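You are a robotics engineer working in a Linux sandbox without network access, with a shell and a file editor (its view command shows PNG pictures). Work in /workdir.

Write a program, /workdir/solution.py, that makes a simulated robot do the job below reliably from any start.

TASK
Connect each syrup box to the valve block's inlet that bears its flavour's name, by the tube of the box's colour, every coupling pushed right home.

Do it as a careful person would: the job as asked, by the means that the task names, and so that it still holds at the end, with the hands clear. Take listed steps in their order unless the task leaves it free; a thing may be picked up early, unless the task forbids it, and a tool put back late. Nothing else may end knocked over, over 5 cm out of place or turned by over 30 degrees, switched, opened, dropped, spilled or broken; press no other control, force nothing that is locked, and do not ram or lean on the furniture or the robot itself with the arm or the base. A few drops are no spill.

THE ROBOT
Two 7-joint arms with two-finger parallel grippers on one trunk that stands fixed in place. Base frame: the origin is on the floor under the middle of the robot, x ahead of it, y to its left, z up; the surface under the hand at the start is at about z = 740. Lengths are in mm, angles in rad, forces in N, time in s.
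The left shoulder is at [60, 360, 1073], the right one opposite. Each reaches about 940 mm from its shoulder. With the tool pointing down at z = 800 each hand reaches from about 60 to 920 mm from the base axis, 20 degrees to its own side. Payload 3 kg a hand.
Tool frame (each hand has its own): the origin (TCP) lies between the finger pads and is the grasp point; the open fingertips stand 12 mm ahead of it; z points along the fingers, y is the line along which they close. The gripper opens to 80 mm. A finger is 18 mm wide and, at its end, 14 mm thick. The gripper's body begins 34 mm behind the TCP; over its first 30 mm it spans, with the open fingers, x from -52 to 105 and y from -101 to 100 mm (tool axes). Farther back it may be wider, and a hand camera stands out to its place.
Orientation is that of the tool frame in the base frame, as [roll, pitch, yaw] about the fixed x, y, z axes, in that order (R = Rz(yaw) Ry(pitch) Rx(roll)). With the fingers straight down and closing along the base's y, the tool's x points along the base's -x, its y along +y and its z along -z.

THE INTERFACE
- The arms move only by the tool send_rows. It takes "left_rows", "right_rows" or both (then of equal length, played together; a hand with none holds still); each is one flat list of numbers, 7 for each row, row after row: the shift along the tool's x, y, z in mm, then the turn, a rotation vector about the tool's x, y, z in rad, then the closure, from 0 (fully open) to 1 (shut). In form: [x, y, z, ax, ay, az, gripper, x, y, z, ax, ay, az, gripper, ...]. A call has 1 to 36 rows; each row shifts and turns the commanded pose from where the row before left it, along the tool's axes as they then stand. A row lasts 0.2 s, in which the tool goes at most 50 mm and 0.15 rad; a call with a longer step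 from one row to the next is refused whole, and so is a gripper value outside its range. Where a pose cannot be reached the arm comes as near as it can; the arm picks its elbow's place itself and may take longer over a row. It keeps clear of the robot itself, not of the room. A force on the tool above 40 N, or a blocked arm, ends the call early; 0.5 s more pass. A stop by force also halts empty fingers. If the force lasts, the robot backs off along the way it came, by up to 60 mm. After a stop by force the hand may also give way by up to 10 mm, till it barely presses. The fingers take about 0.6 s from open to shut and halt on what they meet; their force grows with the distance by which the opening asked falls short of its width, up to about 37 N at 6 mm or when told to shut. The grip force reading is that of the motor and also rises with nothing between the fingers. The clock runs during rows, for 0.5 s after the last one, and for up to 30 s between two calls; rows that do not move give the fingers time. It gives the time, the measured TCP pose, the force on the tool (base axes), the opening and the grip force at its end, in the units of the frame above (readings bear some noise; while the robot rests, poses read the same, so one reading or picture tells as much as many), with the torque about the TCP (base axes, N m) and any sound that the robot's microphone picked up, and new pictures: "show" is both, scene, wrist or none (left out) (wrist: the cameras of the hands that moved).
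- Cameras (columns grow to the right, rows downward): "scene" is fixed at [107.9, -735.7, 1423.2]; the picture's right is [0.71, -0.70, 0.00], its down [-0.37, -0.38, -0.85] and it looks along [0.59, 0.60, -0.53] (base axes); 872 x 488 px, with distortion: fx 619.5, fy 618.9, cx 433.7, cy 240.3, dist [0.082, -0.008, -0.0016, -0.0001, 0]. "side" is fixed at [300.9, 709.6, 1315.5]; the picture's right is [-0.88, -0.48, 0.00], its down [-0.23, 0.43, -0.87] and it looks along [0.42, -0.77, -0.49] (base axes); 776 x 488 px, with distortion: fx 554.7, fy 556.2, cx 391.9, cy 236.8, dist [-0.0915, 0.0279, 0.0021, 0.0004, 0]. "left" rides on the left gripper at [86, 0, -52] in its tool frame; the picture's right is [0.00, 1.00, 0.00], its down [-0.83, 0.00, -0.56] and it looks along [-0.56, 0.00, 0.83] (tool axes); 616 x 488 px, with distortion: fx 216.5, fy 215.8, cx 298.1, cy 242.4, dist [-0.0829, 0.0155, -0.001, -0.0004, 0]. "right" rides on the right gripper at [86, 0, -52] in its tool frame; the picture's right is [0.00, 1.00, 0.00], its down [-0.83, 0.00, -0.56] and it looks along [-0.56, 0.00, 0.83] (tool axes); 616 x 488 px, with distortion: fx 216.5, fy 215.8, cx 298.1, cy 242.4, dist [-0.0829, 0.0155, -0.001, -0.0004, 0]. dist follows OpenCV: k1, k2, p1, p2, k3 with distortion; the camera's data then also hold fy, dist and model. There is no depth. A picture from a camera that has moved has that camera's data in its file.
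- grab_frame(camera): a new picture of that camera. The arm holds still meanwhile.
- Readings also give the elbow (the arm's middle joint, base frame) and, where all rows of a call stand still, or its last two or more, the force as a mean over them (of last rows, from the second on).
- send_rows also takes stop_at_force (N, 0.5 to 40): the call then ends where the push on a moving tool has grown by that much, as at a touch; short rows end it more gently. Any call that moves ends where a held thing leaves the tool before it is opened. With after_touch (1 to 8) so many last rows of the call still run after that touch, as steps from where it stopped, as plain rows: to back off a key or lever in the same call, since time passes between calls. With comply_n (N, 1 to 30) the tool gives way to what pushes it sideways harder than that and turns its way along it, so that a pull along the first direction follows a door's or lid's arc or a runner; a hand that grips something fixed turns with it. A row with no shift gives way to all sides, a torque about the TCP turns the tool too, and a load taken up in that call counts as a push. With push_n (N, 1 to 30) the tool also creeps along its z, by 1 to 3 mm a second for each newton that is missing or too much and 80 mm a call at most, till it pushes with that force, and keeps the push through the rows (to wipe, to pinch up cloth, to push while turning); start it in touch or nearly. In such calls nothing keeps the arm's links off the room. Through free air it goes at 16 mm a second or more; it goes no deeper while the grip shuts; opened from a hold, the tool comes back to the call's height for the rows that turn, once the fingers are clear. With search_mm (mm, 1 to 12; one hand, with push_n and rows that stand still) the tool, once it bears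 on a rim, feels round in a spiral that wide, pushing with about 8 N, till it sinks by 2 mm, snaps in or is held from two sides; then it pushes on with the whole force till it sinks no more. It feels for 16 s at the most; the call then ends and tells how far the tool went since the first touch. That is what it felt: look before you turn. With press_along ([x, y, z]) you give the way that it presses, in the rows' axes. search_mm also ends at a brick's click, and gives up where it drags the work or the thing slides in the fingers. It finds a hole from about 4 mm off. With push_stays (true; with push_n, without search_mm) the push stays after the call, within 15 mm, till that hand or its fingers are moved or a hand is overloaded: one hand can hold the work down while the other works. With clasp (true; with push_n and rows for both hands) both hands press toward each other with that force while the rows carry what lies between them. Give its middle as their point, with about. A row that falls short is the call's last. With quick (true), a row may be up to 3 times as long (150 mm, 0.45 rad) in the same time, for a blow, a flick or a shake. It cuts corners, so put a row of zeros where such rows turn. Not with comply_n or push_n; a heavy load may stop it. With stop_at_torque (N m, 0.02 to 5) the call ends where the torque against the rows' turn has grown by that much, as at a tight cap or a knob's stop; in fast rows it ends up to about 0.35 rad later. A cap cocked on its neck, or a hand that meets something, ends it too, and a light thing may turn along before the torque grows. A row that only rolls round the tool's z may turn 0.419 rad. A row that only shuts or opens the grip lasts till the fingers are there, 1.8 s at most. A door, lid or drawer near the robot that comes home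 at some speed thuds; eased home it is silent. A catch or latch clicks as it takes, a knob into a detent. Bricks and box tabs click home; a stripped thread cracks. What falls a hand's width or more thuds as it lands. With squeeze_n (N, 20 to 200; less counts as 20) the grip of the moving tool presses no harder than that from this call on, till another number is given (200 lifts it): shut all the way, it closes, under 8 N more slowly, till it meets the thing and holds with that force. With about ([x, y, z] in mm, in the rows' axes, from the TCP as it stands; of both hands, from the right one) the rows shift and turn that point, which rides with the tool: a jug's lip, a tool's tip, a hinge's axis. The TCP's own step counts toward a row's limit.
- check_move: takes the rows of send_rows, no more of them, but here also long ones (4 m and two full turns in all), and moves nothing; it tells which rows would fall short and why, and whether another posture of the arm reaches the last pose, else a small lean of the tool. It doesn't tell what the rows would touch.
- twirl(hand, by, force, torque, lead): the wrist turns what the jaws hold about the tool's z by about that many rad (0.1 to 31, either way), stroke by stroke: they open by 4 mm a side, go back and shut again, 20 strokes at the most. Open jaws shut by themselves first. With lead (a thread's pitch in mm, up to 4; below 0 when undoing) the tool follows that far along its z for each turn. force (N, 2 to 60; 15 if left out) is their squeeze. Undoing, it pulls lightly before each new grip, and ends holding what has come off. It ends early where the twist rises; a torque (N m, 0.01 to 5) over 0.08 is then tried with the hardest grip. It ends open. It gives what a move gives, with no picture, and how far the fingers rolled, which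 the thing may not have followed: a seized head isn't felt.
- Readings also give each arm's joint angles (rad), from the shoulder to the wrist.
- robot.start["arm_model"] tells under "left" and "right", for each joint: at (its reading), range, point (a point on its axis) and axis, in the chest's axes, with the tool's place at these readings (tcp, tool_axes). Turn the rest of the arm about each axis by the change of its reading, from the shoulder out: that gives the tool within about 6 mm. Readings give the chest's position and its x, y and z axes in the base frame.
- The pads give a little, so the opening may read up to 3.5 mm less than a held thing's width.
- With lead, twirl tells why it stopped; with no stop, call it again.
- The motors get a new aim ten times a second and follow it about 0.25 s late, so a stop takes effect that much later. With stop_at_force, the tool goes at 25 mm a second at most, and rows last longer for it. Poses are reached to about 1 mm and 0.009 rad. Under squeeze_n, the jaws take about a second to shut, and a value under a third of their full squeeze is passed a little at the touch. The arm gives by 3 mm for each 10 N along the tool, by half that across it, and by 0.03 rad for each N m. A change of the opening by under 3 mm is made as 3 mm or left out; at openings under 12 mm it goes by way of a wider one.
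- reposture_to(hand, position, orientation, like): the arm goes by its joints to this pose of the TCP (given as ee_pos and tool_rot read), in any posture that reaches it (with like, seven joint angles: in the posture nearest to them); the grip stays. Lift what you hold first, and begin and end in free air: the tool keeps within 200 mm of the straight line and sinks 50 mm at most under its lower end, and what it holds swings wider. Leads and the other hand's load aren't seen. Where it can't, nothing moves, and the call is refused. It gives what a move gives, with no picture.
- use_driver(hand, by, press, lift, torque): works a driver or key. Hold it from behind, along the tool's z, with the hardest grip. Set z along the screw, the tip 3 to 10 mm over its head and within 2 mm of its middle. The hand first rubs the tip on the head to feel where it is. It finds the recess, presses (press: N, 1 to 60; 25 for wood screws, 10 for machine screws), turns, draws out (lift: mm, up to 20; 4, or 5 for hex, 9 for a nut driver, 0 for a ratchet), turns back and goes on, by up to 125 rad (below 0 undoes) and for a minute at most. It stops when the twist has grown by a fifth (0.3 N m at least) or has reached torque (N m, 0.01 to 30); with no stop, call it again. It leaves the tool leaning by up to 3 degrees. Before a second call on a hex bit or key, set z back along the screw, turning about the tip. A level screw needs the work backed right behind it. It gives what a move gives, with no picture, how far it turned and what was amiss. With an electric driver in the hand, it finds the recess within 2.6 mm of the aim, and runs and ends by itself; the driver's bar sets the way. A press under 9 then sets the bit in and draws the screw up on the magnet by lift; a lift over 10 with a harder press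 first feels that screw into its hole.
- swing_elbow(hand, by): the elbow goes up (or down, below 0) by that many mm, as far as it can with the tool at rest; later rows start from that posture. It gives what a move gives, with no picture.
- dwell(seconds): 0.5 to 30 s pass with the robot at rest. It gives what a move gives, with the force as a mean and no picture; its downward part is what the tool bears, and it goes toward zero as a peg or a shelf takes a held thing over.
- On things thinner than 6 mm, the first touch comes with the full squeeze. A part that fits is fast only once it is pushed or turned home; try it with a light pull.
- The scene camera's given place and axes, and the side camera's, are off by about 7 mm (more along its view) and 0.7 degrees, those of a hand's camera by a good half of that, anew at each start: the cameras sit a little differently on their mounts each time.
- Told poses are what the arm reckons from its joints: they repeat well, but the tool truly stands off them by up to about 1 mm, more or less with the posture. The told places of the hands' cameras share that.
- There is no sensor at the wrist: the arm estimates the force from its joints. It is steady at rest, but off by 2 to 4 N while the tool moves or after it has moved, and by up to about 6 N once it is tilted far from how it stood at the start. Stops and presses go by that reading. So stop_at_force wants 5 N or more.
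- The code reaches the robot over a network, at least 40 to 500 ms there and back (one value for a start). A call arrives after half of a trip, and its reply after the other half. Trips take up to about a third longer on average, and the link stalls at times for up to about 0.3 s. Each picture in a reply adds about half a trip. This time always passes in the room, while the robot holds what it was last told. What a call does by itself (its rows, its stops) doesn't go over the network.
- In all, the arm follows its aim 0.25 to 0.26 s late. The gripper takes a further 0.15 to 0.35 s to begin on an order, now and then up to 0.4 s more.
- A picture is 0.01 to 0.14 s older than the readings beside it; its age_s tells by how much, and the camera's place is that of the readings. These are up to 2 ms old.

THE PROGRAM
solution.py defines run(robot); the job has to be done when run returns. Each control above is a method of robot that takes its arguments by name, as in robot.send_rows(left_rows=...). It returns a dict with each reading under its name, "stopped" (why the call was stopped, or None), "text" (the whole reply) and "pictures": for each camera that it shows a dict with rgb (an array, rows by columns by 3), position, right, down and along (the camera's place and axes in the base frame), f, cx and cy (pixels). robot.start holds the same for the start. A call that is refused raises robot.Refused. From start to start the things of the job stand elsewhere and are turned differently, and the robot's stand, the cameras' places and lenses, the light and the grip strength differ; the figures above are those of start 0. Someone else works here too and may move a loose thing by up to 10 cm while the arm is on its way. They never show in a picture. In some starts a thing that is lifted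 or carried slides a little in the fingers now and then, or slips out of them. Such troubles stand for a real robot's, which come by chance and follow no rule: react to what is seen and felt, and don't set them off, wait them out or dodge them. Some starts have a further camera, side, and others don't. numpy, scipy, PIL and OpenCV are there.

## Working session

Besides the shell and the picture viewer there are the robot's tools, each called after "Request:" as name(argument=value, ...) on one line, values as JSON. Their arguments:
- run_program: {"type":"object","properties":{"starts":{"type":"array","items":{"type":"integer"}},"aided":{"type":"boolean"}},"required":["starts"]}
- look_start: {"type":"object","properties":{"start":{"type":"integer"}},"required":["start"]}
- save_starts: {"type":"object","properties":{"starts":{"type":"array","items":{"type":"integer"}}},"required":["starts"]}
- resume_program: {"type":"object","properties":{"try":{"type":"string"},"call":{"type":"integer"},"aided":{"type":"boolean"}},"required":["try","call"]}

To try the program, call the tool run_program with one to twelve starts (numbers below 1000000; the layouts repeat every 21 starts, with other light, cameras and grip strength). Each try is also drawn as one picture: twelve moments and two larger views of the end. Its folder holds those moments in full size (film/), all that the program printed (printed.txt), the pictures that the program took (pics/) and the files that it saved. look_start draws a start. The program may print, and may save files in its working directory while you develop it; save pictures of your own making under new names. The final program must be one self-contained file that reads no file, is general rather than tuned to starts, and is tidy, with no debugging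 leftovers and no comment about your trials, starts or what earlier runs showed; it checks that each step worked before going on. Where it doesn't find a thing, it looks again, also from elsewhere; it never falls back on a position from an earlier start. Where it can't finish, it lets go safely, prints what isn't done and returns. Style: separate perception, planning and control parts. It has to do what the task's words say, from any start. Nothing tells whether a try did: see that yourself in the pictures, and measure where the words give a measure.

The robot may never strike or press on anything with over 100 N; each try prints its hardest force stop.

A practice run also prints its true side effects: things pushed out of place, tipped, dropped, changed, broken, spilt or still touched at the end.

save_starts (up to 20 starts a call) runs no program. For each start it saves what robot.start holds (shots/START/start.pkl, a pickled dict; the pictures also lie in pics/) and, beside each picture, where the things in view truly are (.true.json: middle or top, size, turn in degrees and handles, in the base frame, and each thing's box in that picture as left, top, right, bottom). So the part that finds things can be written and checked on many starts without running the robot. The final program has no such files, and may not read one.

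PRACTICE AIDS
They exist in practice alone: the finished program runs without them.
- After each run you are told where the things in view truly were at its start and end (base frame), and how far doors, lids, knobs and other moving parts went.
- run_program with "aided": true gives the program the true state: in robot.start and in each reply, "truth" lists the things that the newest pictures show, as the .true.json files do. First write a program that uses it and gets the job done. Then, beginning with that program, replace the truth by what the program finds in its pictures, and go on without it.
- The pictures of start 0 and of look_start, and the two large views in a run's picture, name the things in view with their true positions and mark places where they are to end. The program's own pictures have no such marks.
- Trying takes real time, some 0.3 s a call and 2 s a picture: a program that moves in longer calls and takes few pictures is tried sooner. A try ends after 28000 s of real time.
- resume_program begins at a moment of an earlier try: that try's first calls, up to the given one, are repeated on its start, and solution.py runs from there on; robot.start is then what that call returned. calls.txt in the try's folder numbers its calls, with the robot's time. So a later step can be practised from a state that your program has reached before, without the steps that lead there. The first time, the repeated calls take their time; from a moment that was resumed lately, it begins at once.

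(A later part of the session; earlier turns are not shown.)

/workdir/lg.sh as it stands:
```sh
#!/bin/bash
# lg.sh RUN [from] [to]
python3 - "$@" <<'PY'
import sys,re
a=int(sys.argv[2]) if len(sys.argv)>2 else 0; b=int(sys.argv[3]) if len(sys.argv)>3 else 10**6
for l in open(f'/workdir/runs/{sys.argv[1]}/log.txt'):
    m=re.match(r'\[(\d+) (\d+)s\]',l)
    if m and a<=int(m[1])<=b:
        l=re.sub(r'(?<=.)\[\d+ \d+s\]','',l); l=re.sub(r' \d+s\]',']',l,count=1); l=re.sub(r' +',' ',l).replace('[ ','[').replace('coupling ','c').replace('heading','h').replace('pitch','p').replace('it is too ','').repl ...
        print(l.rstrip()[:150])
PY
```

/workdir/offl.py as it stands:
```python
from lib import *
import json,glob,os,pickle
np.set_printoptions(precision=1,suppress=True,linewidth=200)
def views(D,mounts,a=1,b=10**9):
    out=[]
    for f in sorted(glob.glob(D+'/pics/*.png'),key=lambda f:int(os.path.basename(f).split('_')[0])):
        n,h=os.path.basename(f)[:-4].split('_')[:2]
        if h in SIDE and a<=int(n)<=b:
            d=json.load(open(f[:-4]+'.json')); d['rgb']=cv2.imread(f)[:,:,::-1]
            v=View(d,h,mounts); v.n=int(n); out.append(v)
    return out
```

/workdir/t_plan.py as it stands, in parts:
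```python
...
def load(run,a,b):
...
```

```bash
cd /workdir && cat src/b_view.py src/c_ports.py src/d_labels.py
```

```text
# ---------------------------------------------------------------------------------------------
# Perception: cameras
# ---------------------------------------------------------------------------------------------

class View:
    """A hand camera's picture. Its told pose is corrected by the mount error of that camera."""

    def __init__(self, picture, hand, mounts, opening=0.0):
        self.hand, self.mounts, self.opening = hand, mounts, opening
        self.rgb = np.asarray(picture["rgb"], np.float32)
        u, _, vt = np.linalg.svd(np.column_stack([picture[k] for k in ("right", "down", "along")]))
        self.told = np.asarray(picture["position"], float), u @ vt
        self.focal = np.array([picture["f"], picture.get("fy", picture["f"])], float)
        self.centre = np.array([picture["cx"], picture["cy"]], float)
        self.dist = np.asarray(picture.get("dist", np.zeros(5)), float)

    def pose(self, mount=None):
        mount = self.mounts[self.hand] if mount is None else mount
        position, axes = self.told
        return position + axes @ mount[:3], axes @ cv2.Rodrigues(mount[3:])[0]

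    def _normalised(self, points, mount=None):
        position, axes = self.pose(mount)
        local = (np.asarray(points, float) - position) @ axes
        depth = np.maximum(local[..., 2], 1e-3)
        return np.clip(local[..., 0] / depth, -3, 3), np.clip(local[..., 1] / depth, -3, 3)

    def project(self, points, mount=None):
        x, y = self._normalised(points, mount)
        k1, k2, p1, p2, k3 = self.dist
        r = x * x + y * y
        gain = 1 + r * (k1 + r * (k2 + r * k3))
        bent = np.stack([x * gain + 2 * p1 * x * y + p2 * (r + 2 * x * x),
                         y * gain + p1 * (r + 2 * y * y) + 2 * p2 * x * y], -1)
        return bent * self.focal + self.centre

    def sees(self, points):
        """Which points lie in the picture and are not hidden by the hand's own body or fingers."""
        x, y = self._normalised(points)
        u, v = np.moveaxis(self.project(points), -1, 0)
        height, width = self.rgb.shape[:2]
        inside = (u > 1) & (u < width - 2) & (v > 1) & (v < height - 2) & (x * x + y * y < 4.5)
        aside = np.abs(x) - self.opening / 200 * (1 + 0.8 * np.maximum(y - 0.3, 0))
        finger = (y > 0.24) & (aside > -0.07) & (aside < 0.17 + 0.62 * np.maximum(y - 0.36, 0))
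        return inside & (y < 0.72) & ~finger

    def sample(self, points, image=None):
        """The picture's values (or those of an image of its size) at points in space."""
        image = self.rgb if image is None else image
        uv = self.project(points).astype(np.float32)
        flat = uv.reshape(-1, 2)
        padded = np.resize(flat, (-(-len(flat) // 1024), 1024, 2))
        values = cv2.remap(image, padded, None, cv2.INTER_LINEAR, borderMode=cv2.BORDER_REPLICATE)
        return values.reshape((-1,) + image.shape[2:])[:len(flat)].reshape(uv.shape[:-1] + image.shape[2:])

    def distance(self, point):
        return float(np.linalg.norm(self.pose()[0] - point))


def grey(rgb):
    return np.log(rgb.mean(-1) + 8.0)


def face_grid(origin, heading, rightward, upward):
    """Points on an upright face that is looked at along heading, as rows from the top down."""
    return (origin - np.asarray(rightward)[None, :, None] * across(heading)
            + np.asarray(upward)[::-1, None, None] * UP)


# ---------------------------------------------------------------------------------------------
# Perception: the ports of the boxes and of the valve block
# ---------------------------------------------------------------------------------------------

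BOX_TURNS = rad([0, 18, -18, 34, -34])


@dataclass(eq=False)
class Port:
    centre: np.ndarray          # the middle of the hole, on the face
    on_box: bool
    heading: float = 0.0        # the way in which a coupling goes in
    plugged: bool = False

    @property
    def way_in(self):
        return level(self.heading)


def circle(radii, count, heading=0.0):
    """Offsets on an upright face, as an array of angles by radii by 3."""
    angles = np.arange(count) * 2 * np.pi / count
    spokes = np.cos(angles)[:, None] * across(heading) + np.sin(angles)[:, None] * UP
    return spokes[:, None, :] * np.asarray(radii, float)[None, :, None]


def spot_discs(view, port_z, x_range, y_range):
    """Rough places of dark discs of a port's size, at a port's height, in one view."""
    xs, ys = np.arange(*x_range, 2.0), np.arange(*y_range, 2.0)
    grid = np.stack([*np.meshgrid(xs, ys, indexing="ij"), np.full((len(xs), len(ys)), port_z)], -1)
    points = grid[:, :, None, None, :] + circle([8.0, 10.5, 20.5], 12)
    shades = view.sample(points, grey(view.rgb))
    contrast = np.sort(shades[..., 2] - shades[..., :2].max(-1), axis=-1)
    score = np.where(view.sees(points[..., 2, :]).all(-1), contrast[..., 1], 0.0)
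    score = ndimage.gaussian_filter(score, 1.0)
    peaks = (score == ndimage.maximum_filter(score, (21, 13))) & (score > 0.06)
    return list(grid[peaks])


def fit_disc(view, guess, heading, on_box):
    """The pixel of a port's middle, from the outline of its ring or disc; None if not there."""
    radius = RING_RADIUS if on_box else INLET_RADIUS
    count, centre = 48, np.array(guess, float)
    angles = np.arange(count) * 2 * np.pi / count
    model = np.column_stack([np.cos(angles), np.sin(angles), np.ones(count),
                             np.cos(2 * angles), np.sin(2 * angles)])
    for reach in (5.0, 4.0, 3.0, 3.0):
        radii = radius + np.arange(-reach, reach + 0.1, 0.25)
        points = centre + circle(radii, count, heading)
        shades = np.log(view.sample(points) + 8.0)
        slope = ndimage.gaussian_filter1d(shades, 2.5, axis=1, order=1, mode="nearest")
        slope = slope[np.arange(count), :, shades.min(1).argmin(-1)] if on_box else slope.mean(-1)
        best = slope.argmax(1)
        near = np.abs(np.arange(len(radii)) - best[:, None]) <= 4
        weight = np.maximum(slope - 0.5 * slope.max(1, keepdims=True), 0) * near + 1e-12
        edge = (weight * radii).sum(1) / weight.sum(1)
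        usable = view.sees(points[:, -1]) & (slope.max(1) > 0.004)
        if usable.mean() < 0.8:
            return None
        trust = usable.astype(float)
        for _ in range(5):
            fit = np.linalg.lstsq(model * trust[:, None], edge * trust, rcond=None)[0]
            miss = edge - model @ fit
            trust = usable / np.sqrt(1 + (miss / 0.4) ** 2)
        centre = centre + fit[0] * across(heading) + fit[1] * UP
    round_enough = (usable & (np.abs(miss) < 0.6)).mean() > 0.72 and np.hypot(*fit[3:]) < 2.5
    if not round_enough or abs(fit[2] - radius) > 0.14 * radius or np.hypot(*fit[:2]) > 0.5:
        return None
    return view.project(centre), centre


def is_ringed(view, centre):
    """Whether a disc is more coloured toward its rim, as a box's port is."""
    inner, rim = np.log(np.median(view.sample(centre + circle([8.5, 15.3], 24)), axis=0) + 8.0)
    return np.ptp(rim - inner) > 0.35


def find_ports(views, port_z):
    """Rough ports from all views, from left to right."""
    groups = []
    for view in views:
        eye = view.pose()[0]
        for spot in spot_discs(view, port_z, (eye[0] + 100, eye[0] + 350), (eye[1] - 250, eye[1] + 250)):
            on_box = bool(is_ringed(view, spot))
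            fits = (fit_disc(view, spot, heading, on_box) for heading in (BOX_TURNS if on_box else [0.0]))
            found = next(filter(None, fits), None)
            if found is None:
                continue
            place = eye + (found[1] - eye) * (port_z - eye[2]) / (found[1][2] - eye[2])
            for kind, places in groups:
                if kind == on_box and (np.abs(places[0] - place)[:2] < (35, 40 if on_box else 20)).all():
                    places.append(place)
                    break
            else:
                groups.append((on_box, [place]))
    ports = [Port(np.median(places, axis=0), kind) for kind, places in groups]
    return sorted(ports, key=lambda port: -port.centre[1])


def sightings(views, port):
    """The (view, pixel) pairs in which a port is found near where it is expected."""
    pairs = []
    for view in views:
        if unit(port.centre - view.pose()[0]) @ port.way_in > 0.45 and view.distance(port.centre) < 400:
            found = fit_disc(view, port.centre, port.heading, port.on_box)
            if found is not None:
                pairs.append((view, found[0]))
    return pairs


def settle_ports(views, ports):
    """The ports that three views or more show, each of them once, from left to right."""
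    kept = []
    for port in ports:
        if port.on_box and len(sightings(views, port)) < 4:
            port.heading = max(BOX_TURNS, key=lambda heading: len(sightings(views, Port(port.centre, True, heading))))
    for count, port in sorted(((len(sightings(views, port)), port) for port in ports), key=lambda pair: -pair[0]):
        if count > 2 and all(np.linalg.norm(port.centre - other.centre) > 30 for other in kept):
            kept.append(port)
    return sorted(kept, key=lambda port: -port.centre[1])


def calibrate(views, ports, mounts):
    """Adjusts the cameras' mount errors and the ports' places together. Gives the pixel error.

    The unknowns are six for each mount, three for each port, and three for each view's own shift.
    """
    hands = sorted(mounts)
    seen = [(view, pixel, np.r_[6 * hands.index(view.hand) + np.arange(6), 12 + 3 * i + np.arange(3),
                                12 + 3 * (len(ports) + views.index(view)) + np.arange(3)])
            for i, port in enumerate(ports) for view, pixel in sightings(views, port)]
    expected = np.r_[np.zeros(12), np.ravel([port.centre for port in ports]), np.zeros(3 * len(views))]
    spread = np.r_[[4, 4, 4, 0.008, 0.008, 0.008] * 2, [30] * 3 * len(ports), [0.35] * 3 * len(views)]
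    heights = np.eye(len(expected))[14:12 + 3 * len(ports):3]
    evenness = (heights - heights.mean(0)) / 0.3
    x = np.r_[np.ravel([mounts[hand] for hand in hands]), expected[12:]]
    for tolerance in (20.0, 4.0, 1.5, 0.8, 0.5, 0.4, 0.4):
        rows, misses, errors = [np.diag(1 / spread), evenness], [(x - expected) / spread, evenness @ x], []
        for view, pixel, index in seen:
            nudges = 1e-3 * spread[index]
            trials = np.array([view.project(t[6:9] - t[9:], t[:6]) for t in [x[index], *(x[index] + np.diag(nudges))]])
            errors.append(np.linalg.norm(trials[0] - pixel))
            weight = 5.0 / np.sqrt(1 + (errors[-1] / tolerance) ** 4)
            rows.append(np.zeros((2, len(x))))
            rows[-1][:, index] = weight * (trials[1:] - trials[0]).T / nudges
            misses.append(weight * (trials[0] - pixel))
        x = x - spread * np.linalg.lstsq(np.vstack(rows) * spread, np.concatenate(misses), rcond=None)[0]
    for i, hand in enumerate(hands):
        mounts[hand] = x[6 * i:6 * i + 6]
    for i, port in enumerate(ports):
        port.centre = x[12 + 3 * i:15 + 3 * i]
    return float(np.median(errors)) if errors else np.inf


def triangulate(pairs, guess):
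    """The point that fits (view, pixel) pairs, and its largest miss in pixels."""
    fit = least_squares(lambda point: np.concatenate([view.project(point) - pixel for view, pixel in pairs]), guess)
    return fit.x, float(np.abs(fit.fun).max())


def at_height(view, pixel, guess):
    """The point at the height of guess that a pixel shows."""
    fit = least_squares(lambda xy: view.project([*xy, guess[2]]) - pixel, guess[:2])
    return np.array([*fit.x, guess[2]])


def facing_views(views, port, least):
    return [view for view in views if view.distance(port.centre) < 380
            and unit(port.centre - view.pose()[0]) @ port.way_in > least]


def face_heading(views, port):
    """The heading of a box's front: the one at which its print looks alike from all views."""
    views = facing_views(views, port, 0.4)
    shades = [grey(view.rgb) for view in views]

    def likeness(heading, step):
        grid = face_grid(port.centre, heading, np.arange(-48.0, 49, step), np.arange(20.0, 144, step))
        prints = np.array([view.sample(grid, shade) for view, shade in zip(views, shades)])
        prints = ndimage.gaussian_filter(prints, (0, 1, 1)) - ndimage.gaussian_filter(prints, (0, 4, 4))
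        masks = np.array([ndimage.minimum_filter(view.sees(grid), 7).ravel() for view in views], float)
        prints = prints.reshape(masks.shape) * masks
        power = prints ** 2 @ masks.T
        return np.triu(masks @ masks.T * (prints @ prints.T) / np.sqrt(power * power.T + 1e-9), 1).sum()

    best = port.heading
    for span, turn, step in ((44, 4.0, 2.0), (3, 0.5, 1.0)):
        best = max(best + rad(np.arange(-span, span + 0.1, turn)), key=lambda heading: likeness(heading, step))
    return float(best)


def line_up(inlets):
    """Gives the inlets the heading of the face in which they stand side by side."""
    places = np.array([inlet.centre for inlet in inlets])
    slope = np.polyfit(places[:, 1], places[:, 0], 1)[0]
    for inlet in inlets:
        inlet.heading = -float(np.arctan(slope))

# ---------------------------------------------------------------------------------------------
# Perception: colours, names and the table's edges
# ---------------------------------------------------------------------------------------------

def chroma(rgb):
    """Colour without brightness, as a complex number whose angle is the hue."""
    red, green, blue = np.moveaxis(np.log(rgb + 12.0), -1, 0)
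    return (red - green) / np.sqrt(2) + 1j * (red + green - 2 * blue) / np.sqrt(6)


def box_colour(views, port):
    """The colour of the ring round a box's port, against the box's white."""
    nearest = sorted((view for view, _ in sightings(views, port)), key=lambda view: view.distance(port.centre))
    ring, white = np.mean([chroma(np.median(view.sample(port.centre + circle([15.3, 22.0], 24, port.heading)), axis=0))
                           for view in nearest[:3]], axis=0)
    return ring - white


def name_image(view, port):
    """The name over a port, cut to its ink and brought to one size, and its width over its height."""
    half, low, high = (46.0, 83.5, 115.5) if port.on_box else (20.5, 19.0, 41.0)
    grid = face_grid(port.centre, port.heading, np.linspace(-half, half, 200), np.linspace(low, high, 80))
    if not view.sees(grid).all():
        return None
    ink = view.sample(grid, grey(view.rgb))
    ink = np.abs(ink - np.median(np.r_[ink[:3], ink[-3:]]))
    ink = np.clip(ink / np.percentile(ink, 92), 0, 1)
    rows = np.flatnonzero(ink.mean(1) > 0.55 * np.percentile(ink.mean(1), 75))
    columns = np.flatnonzero(ink[rows[0]:rows[-1] + 1].max(0) > 0.6)
    if len(columns) < 40:
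        return None
    word = cv2.resize(ink[rows[0]:rows[-1] + 1, columns[0]:columns[-1] + 1], (96, 32), interpolation=cv2.INTER_AREA)
    shape = (np.ptp(columns) * 2 * half / 200) / (np.ptp(rows) * (high - low) / 80)
    return cv2.GaussianBlur(word, (0, 0), 1.8 if port.on_box else 0.8), shape


def match_names(views, boxes, inlets):
    """For each box the inlet with its name, and by how much that beats the next best pairing."""
    def images(port):
        nearest = sorted(facing_views(views, port, 0.7), key=lambda view: view.distance(port.centre))
        return [image for image in (name_image(view, port) for view in nearest) if image is not None][:4]

    def likeness(on_box, on_inlet):
        overlap = cv2.matchTemplate(on_box[0], on_inlet[0][2:-2, 3:-3], cv2.TM_CCOEFF_NORMED).max()
        return overlap - 0.5 * abs(np.log(on_box[1] / on_inlet[1]))

    inlet_images = [images(inlet) for inlet in inlets]
    table = np.array([[max((likeness(a, b) for a in box_images for b in candidates), default=0.0)
                       for candidates in inlet_images] for box_images in map(images, boxes)])
    rows, columns = linear_sum_assignment(table, maximize=True)
    rivals = []
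    for row, column in zip(rows, columns):
        barred = table.copy()
        barred[row, column] = -10
        rivals.append(barred[linear_sum_assignment(barred, maximize=True)].sum())
    return [inlets[column] for column in columns], table[rows, columns].sum() - max(rivals)


def find_edge(views, start, outward, span, sweep):
    """How far from start the table ends: the first long straight step in colour that the views agree on."""
    steps = np.arange(*span, 2.0)
    grid = start + steps[:, None, None] * outward + np.linspace(*sweep, 40)[:, None] * np.cross(UP, outward)
    strengths = []
    for view in views:
        shades = ndimage.median_filter(np.log(view.sample(grid) + 12.0), (15, 1, 1))
        jump = np.linalg.norm(np.median(np.roll(shades, 3, 0) - np.roll(shades, -3, 0), axis=1), axis=-1)
        usable = ndimage.minimum_filter1d(view.sees(grid).mean(1) > 0.7, 7, mode="constant")
        strengths.append(np.where(usable, jump, np.nan))
    strength = np.array([np.median(column[~np.isnan(column)]) if (~np.isnan(column)).sum() > 1 else 0.0
                         for column in np.transpose(strengths)])
    if strength.max() < 0.12:
        return None
    first = np.argmax(strength > max(0.12, 0.45 * strength.max()))
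    return float(steps[first + strength[first:first + 6].argmax()])
```

```bash
cd /workdir && grep -l "box looked\|no longer where" runs/*/log.txt | head -20; grep -h "box looked\|no longer where\|not where it was" runs/03[2-5]*/log.txt | cut -c1-150 | head; grep -n "print\|spy\|save\|#D\|open(" final.py; awk 'length>125' final.py | wc -l; awk '{ if (length>m) m=length } END {print m}' final.py; wc final.py; python3 -m pyflakes final.py; for s in "39 300 330" "54 40 62" "57 278 305" "56 130 160"; do set -- $s; ./lg.sh 035_start$1 $2 $3; echo; done
```

```text
runs/027_start21/log.txt
runs/027_start22/log.txt
runs/027_start34/log.txt
runs/027_start40/log.txt
runs/027_start49/log.txt
runs/033_start35/log.txt
runs/033_start61/log.txt
runs/034_start97/log.txt
[199 505s] Looking again, since the coupling is not where it was expected.
[224 575s] Looking again, since the coupling is not where it was expected.
[249 644s] Looking again, since the coupling is not where it was expected.
[274 716s] Looking again, since the coupling is not where it was expected.
[300 786s] Looking again, since the coupling is not where it was expected.
[346 904s] Looking again, since the coupling is not where it was expected.
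[361 948s] Looking again, since the coupling is not where it was expected.
[376 991s] Looking again, since the coupling is not where it was expected.
[391 1036s] Looking again, since the coupling is not where it was expected.
[407 1082s] Looking again, since the coupling is not where it was expected.
307:    """The heading of a box's front: the one at which its print looks alike from all views."""
313:        prints = np.array([view.sample(grid, shade) for view, shade in zip(views, shades)])
314:        prints = ndimage.gaussian_filter(prints, (0, 1, 1)) - ndimage.gaussian_filter(prints, (0, 4, 4))
316:        prints = prints.reshape(masks.shape) * masks
317:        power = prints ** 2 @ masks.T
318:        return np.triu(masks @ masks.T * (prints @ prints.T) / np.sqrt(power * power.T + 1e-9), 1).sum()
1016:def footprint(coupling, ahead, aside, height=0.0, step=2.5):
1024:    return np.concatenate([footprint(coupling, (-24, 8), aside, height) for aside in ((-reach, -9), (9, reach))])
1028:    return footprint(coupling, (-135, -90), (-32, 32), height, 4.0)
1033:    return sight.overhung(scene, footprint(sight.coupling, (-38, 38), (-10, 10)))
1094:        body, fingers = footprint(place, (-22, 28), (-8, 8), step=4), footprint(place, (-26, 14), (-28, 28), step=4)
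1130:                or sight.overhung(scene, footprint(spot, (-18, 18), (-23, 23), step=4))):
1134:        beside = np.concatenate([footprint(spot, (-10, 10), aside) for aside in ((-23, -5), (5, 23))])
1148:        if sight.overhung(scene, footprint(spot, (ahead, ahead + 10), (-20, 20))):
1456:            print(f"the {self.hand} arm keeps its posture: {refusal}")
1793:            print(f"While putting a tube down: {mishap}.")
1881:                print(f"Looking again, since {mishap}.")
1891:                print(f"The {arm.hand} arm is not parked: {mishap}.")
1893:            print("Not done: no tube is connected.")
1896:                print(f"Not done: the tube of box {tube.colour + 1} from the left is not in its {'box' if port.on_box else 'inlet'}.")
1905:        print(f"Giving up: {mishap}.")
4
140
 1907 11421 94871 final.py
[309] c2 at [685.9 -388.2 749.3], h -81 p 0: no room fingers
[310] -> [678 -418] by [90 0]
[315] STOP stopped in row 1 (right hand): the held thing left the tool; the commanded pose is now the measured one
[315] grip [0.1 1.2 -1.4] [-0.8 1.8 -1.1] 28.1
[318] hauling it to [678 -364] from [679.1 -334.3 748.9] [-84 0 0] True
[321] grip [0.4 0.4 0.2] [-0.8 0.5 0.8] 5.0
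[329] c2 at [681.1 -417.4 749.3], h -82 p 0: no room fingers
[330] -> [678 -417] by [90 0]

[41] c4 at [631.4 -255.1 748.3], h -105 p 0: no room fingers
[44] -> [663 -530] by [90 0]
[50] STOP stopped in row 1 (right hand): the held thing left the tool; the commanded pose is now the measured one
[50] grip [0.2 0.3 -0.8] [0.5 2 2.9] 28.1
[53] hauling it to [661 -485] from [642.6 -211.2 751.7] [-103 180 0] True
[59] grip [0.1 -0.4 -1.7] [1.1 1.3 0.1] 5.2

[283] c2 at [732.6 -171.2 748.2], h -39 p 0: no room fingers
[284] -> [620 -234] by [90 30]
[291] STOP stopped in row 1 (right hand): the held thing left the tool; the commanded pose is now the measured one
[291] grip [0.5 0 0.9] [-3.3 0.7 6 ] 28.1
[294] hauling it to [627 -189] from [697.8 -141.8 749 ] [-43 0 0] True
[297] grip [1.1 0.6 0.1] [-0.5 -1.4 3.4] 5.3

[130] scan 0~[3]:721,-266/742,273 1~:604,-35/616,507 2~:726,-416/765,126 3~:705,-545/744,-5 4~:664,-527/684,15
[130] == shift 0 1 490 None 1
[134] holding 3
[135] -> [706 -545] by [90 0]
[142] STOP stopped in row 1 (right hand): the force on the tool passed its limit at 40 N (the readings are from after the
[142] grip [0.9 -0 -0.9] [-1.7 -0.3 5.7] 28.8
[145] hauling it to [704 -493] from [705.4 -493.2 745.5] [-89 0 0] True
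[151] grip [0.3 -0.5 0.1] [0.4 -0.7 2.6] 5.3
[154] c0 at [741.1 270.5 747.9], h 85 p 0: near the row
[157] -> [671 505] by [-90 10]
python3.13: No module named pyflakes
```

```bash
cd /workdir && grep -H "box looked\|no longer where\|port is not where" runs/03[3-5]*/log.txt | cut -c1-220 | head -20; awk 'length>122 {print FILENAME": "FNR": "length}' final.py
```

```text
runs/033_start35/log.txt:[196 550s]    box looked for 4 True Port(centre=array([ 813.3, -347. ,  792.4]), on_box=True, heading=-0.07853981633974483, plugged=False)
runs/033_start61/log.txt:[747 2020s]    box looked for 3 True Port(centre=array([ 793.7, -279.5,  792.8]), on_box=True, heading=-0.026179938779914945, plugged=False)
runs/034_start97/log.txt:[103 273s]    box looked for 4 True Port(centre=array([ 828.1, -395.5,  792.6]), on_box=True, heading=-0.20943951023931956, plugged=False)
final.py: 481: 140
final.py: 801: 123
final.py: 877: 128
final.py: 1047: 125
final.py: 1107: 124
final.py: 1169: 123
final.py: 1285: 124
final.py: 1310: 125
final.py: 1329: 128
final.py: 1626: 125
final.py: 1698: 123
final.py: 1713: 123
final.py: 1836: 124
final.py: 1896: 134
```

```bash
cd /workdir && cat > t_box.py <<'EOF'
from offl import *
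import sys
for D in sorted(glob.glob('runs/03[345]_*')):
    fs=sorted(glob.glob(D+'/state*.pkl'),key=lambda f:int(f.split('state')[-1][:-4]))
    if not fs: continue
    a,b=[pickle.load(open(f,'rb'))['scene'] for f in (fs[0],fs[-1])]
    d=[np.linalg.norm(x.centre-y.centre) for x,y in zip(a.boxes,b.boxes)]
    if max(d)>1.5: print(D,[(k,a.boxes[k].centre,b.boxes[k].centre,np.degrees([a.boxes[k].heading,b.boxes[k].heading])) for k in range(5) if d[k]>1.5])
EOF
python3 t_box.py; ls runs/035_start33; cat runs/035_start33/printed.txt | head
```

```text
runs/033_start18 [(0, array([795.4, 250.3, 792.2]), array([794.1, 249.6, 793.3]), array([0.5, 0.5]))]
runs/033_start61 [(3, array([ 795.4, -279.4,  791.4]), array([ 793.7, -279.5,  792.8]), array([ 0. , -1.5]))]
runs/033_start9 [(0, array([774.2, 355. , 792.8]), array([775.4, 356.5, 791.3]), array([4.5, 4.5]))]
runs/034_start97 [(4, array([ 826.8, -395.3,  793.4]), array([ 828.1, -395.5,  792.6]), array([-10., -12.]))]
calls.txt
film
film.png
log.txt
pics
printed.txt
shots.txt
solution.py
state116.pkl
state143.pkl
state174.pkl
state207.pkl
state236.pkl
state24.pkl
state266.pkl
state337.pkl
state407.pkl
state453.pkl
state487.pkl
state533.pkl
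state560.pkl
state57.pkl
state607.pkl
state639.pkl
state698.pkl
state723.pkl
state87.pkl
```

```bash
cd /workdir && grep -v '#D$' -n src/[a-y]_*.py | awk -F: '{l=$0; sub(/^[^:]*:[0-9]*:/,"",l); if (length(l)>120) print $1":"$2": "l}'
```

```text
src/e_tubes.py:75:             spots.append(Coupling(colour, middle, heading_of(axes[:, 1]), misfit=float(spread[0] / (spread[1] + 1e-9) + (near.sum() < 40))))
src/f_scene.py:139:         near, far = ((np.array([min(pose[0][0], scene.face_x + back), *pose[0][1:]]), pose[1]) for pose in (first, last))
src/f_scene.py:184:     return [(np.array([x - back, side * max(side * middle[1] + out, -20), z + up]), tool_axes(side * rad(turn), rad(tilt)))
src/f_scene.py:260:             nearest = sorted((view for view in shaped if view.sees(guess.centre)), key=lambda view: view.distance(guess.centre))
src/g_grasps.py:117:             or any(sight.crowded(scene, under_fingers(coupling, height), strict=True).sum() > 5 for height in (6, 14, 24))
src/g_grasps.py:120:     if fussy and any(sight.crowded(scene, under_camera(coupling, height), strict=True).sum() > 5 for height in (20, 28, 36)):
src/g_grasps.py:180:             if (stretch.lanes or scene.room(plug_grasp(place)) > 9) and scene.room(end_grasp(place, -nose * np.pi / 2)) > 9)
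src/g_grasps.py:242:         return backed_off(scene, (np.array([x, side * out, scene.table_z + height]), tool_axes(side * heading, PLUG_TILT)))
src/g_order.py:91:     return Shift(tube, stretch, side, next(filter(can_be_held, (other.end_toward(-side) for other in burdens(tube))), None))
src/g_order.py:116:                 yield from lane_changes(scene, top, side, *((0.0, lane - 25) if behind[::side][-1] else (lane + 25, np.inf)))
src/g_order.py:135:                    key=lambda tube: (len(burdens(tube)), tube.shifts, min(scene.inside_edges(end.centre) for end in tube.ends)))
src/g_order.py:137:         if other is not tube and other.stuck is not None and np.linalg.norm(tube.course - other.stuck, axis=1).min() < 20:
src/h_arm.py:126:         picture = self.reply["pictures"].get(self.hand) or self.robot.grab_frame(camera=self.hand)["pictures"][self.hand]
src/j_hands.py:74:                 target = Coupling(spot.colour, place.at(-np.linalg.norm(sight.coupling.centre - spot.centre)), place.heading)
src/j_hands.py:149:         """Draws the held tube out from under the loops, turns it about in the air, and lays it over them toward a port."""
src/j_hands.py:166:             pose = backed_off(self.scene, (port.centre - 95 * port.way_in + offset * across(port.heading) + 70 * UP, axes))
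src/k_job.py:32:         arm.way_down = [resting_pose(self.scene, side * max(side * arm.pose[0][1], side * tube.box.centre[1] + 40), side)]
src/k_job.py:41:         port, anchor, side = (tube.box, tube.inlet, tube.side) if tube.inlet.plugged else (tube.inlet, tube.box, -tube.side)
src/k_job.py:107:                 print(f"Not done: the tube of box {tube.colour + 1} from the left is not in its {'box' if port.on_box else 'inlet'}.")
```

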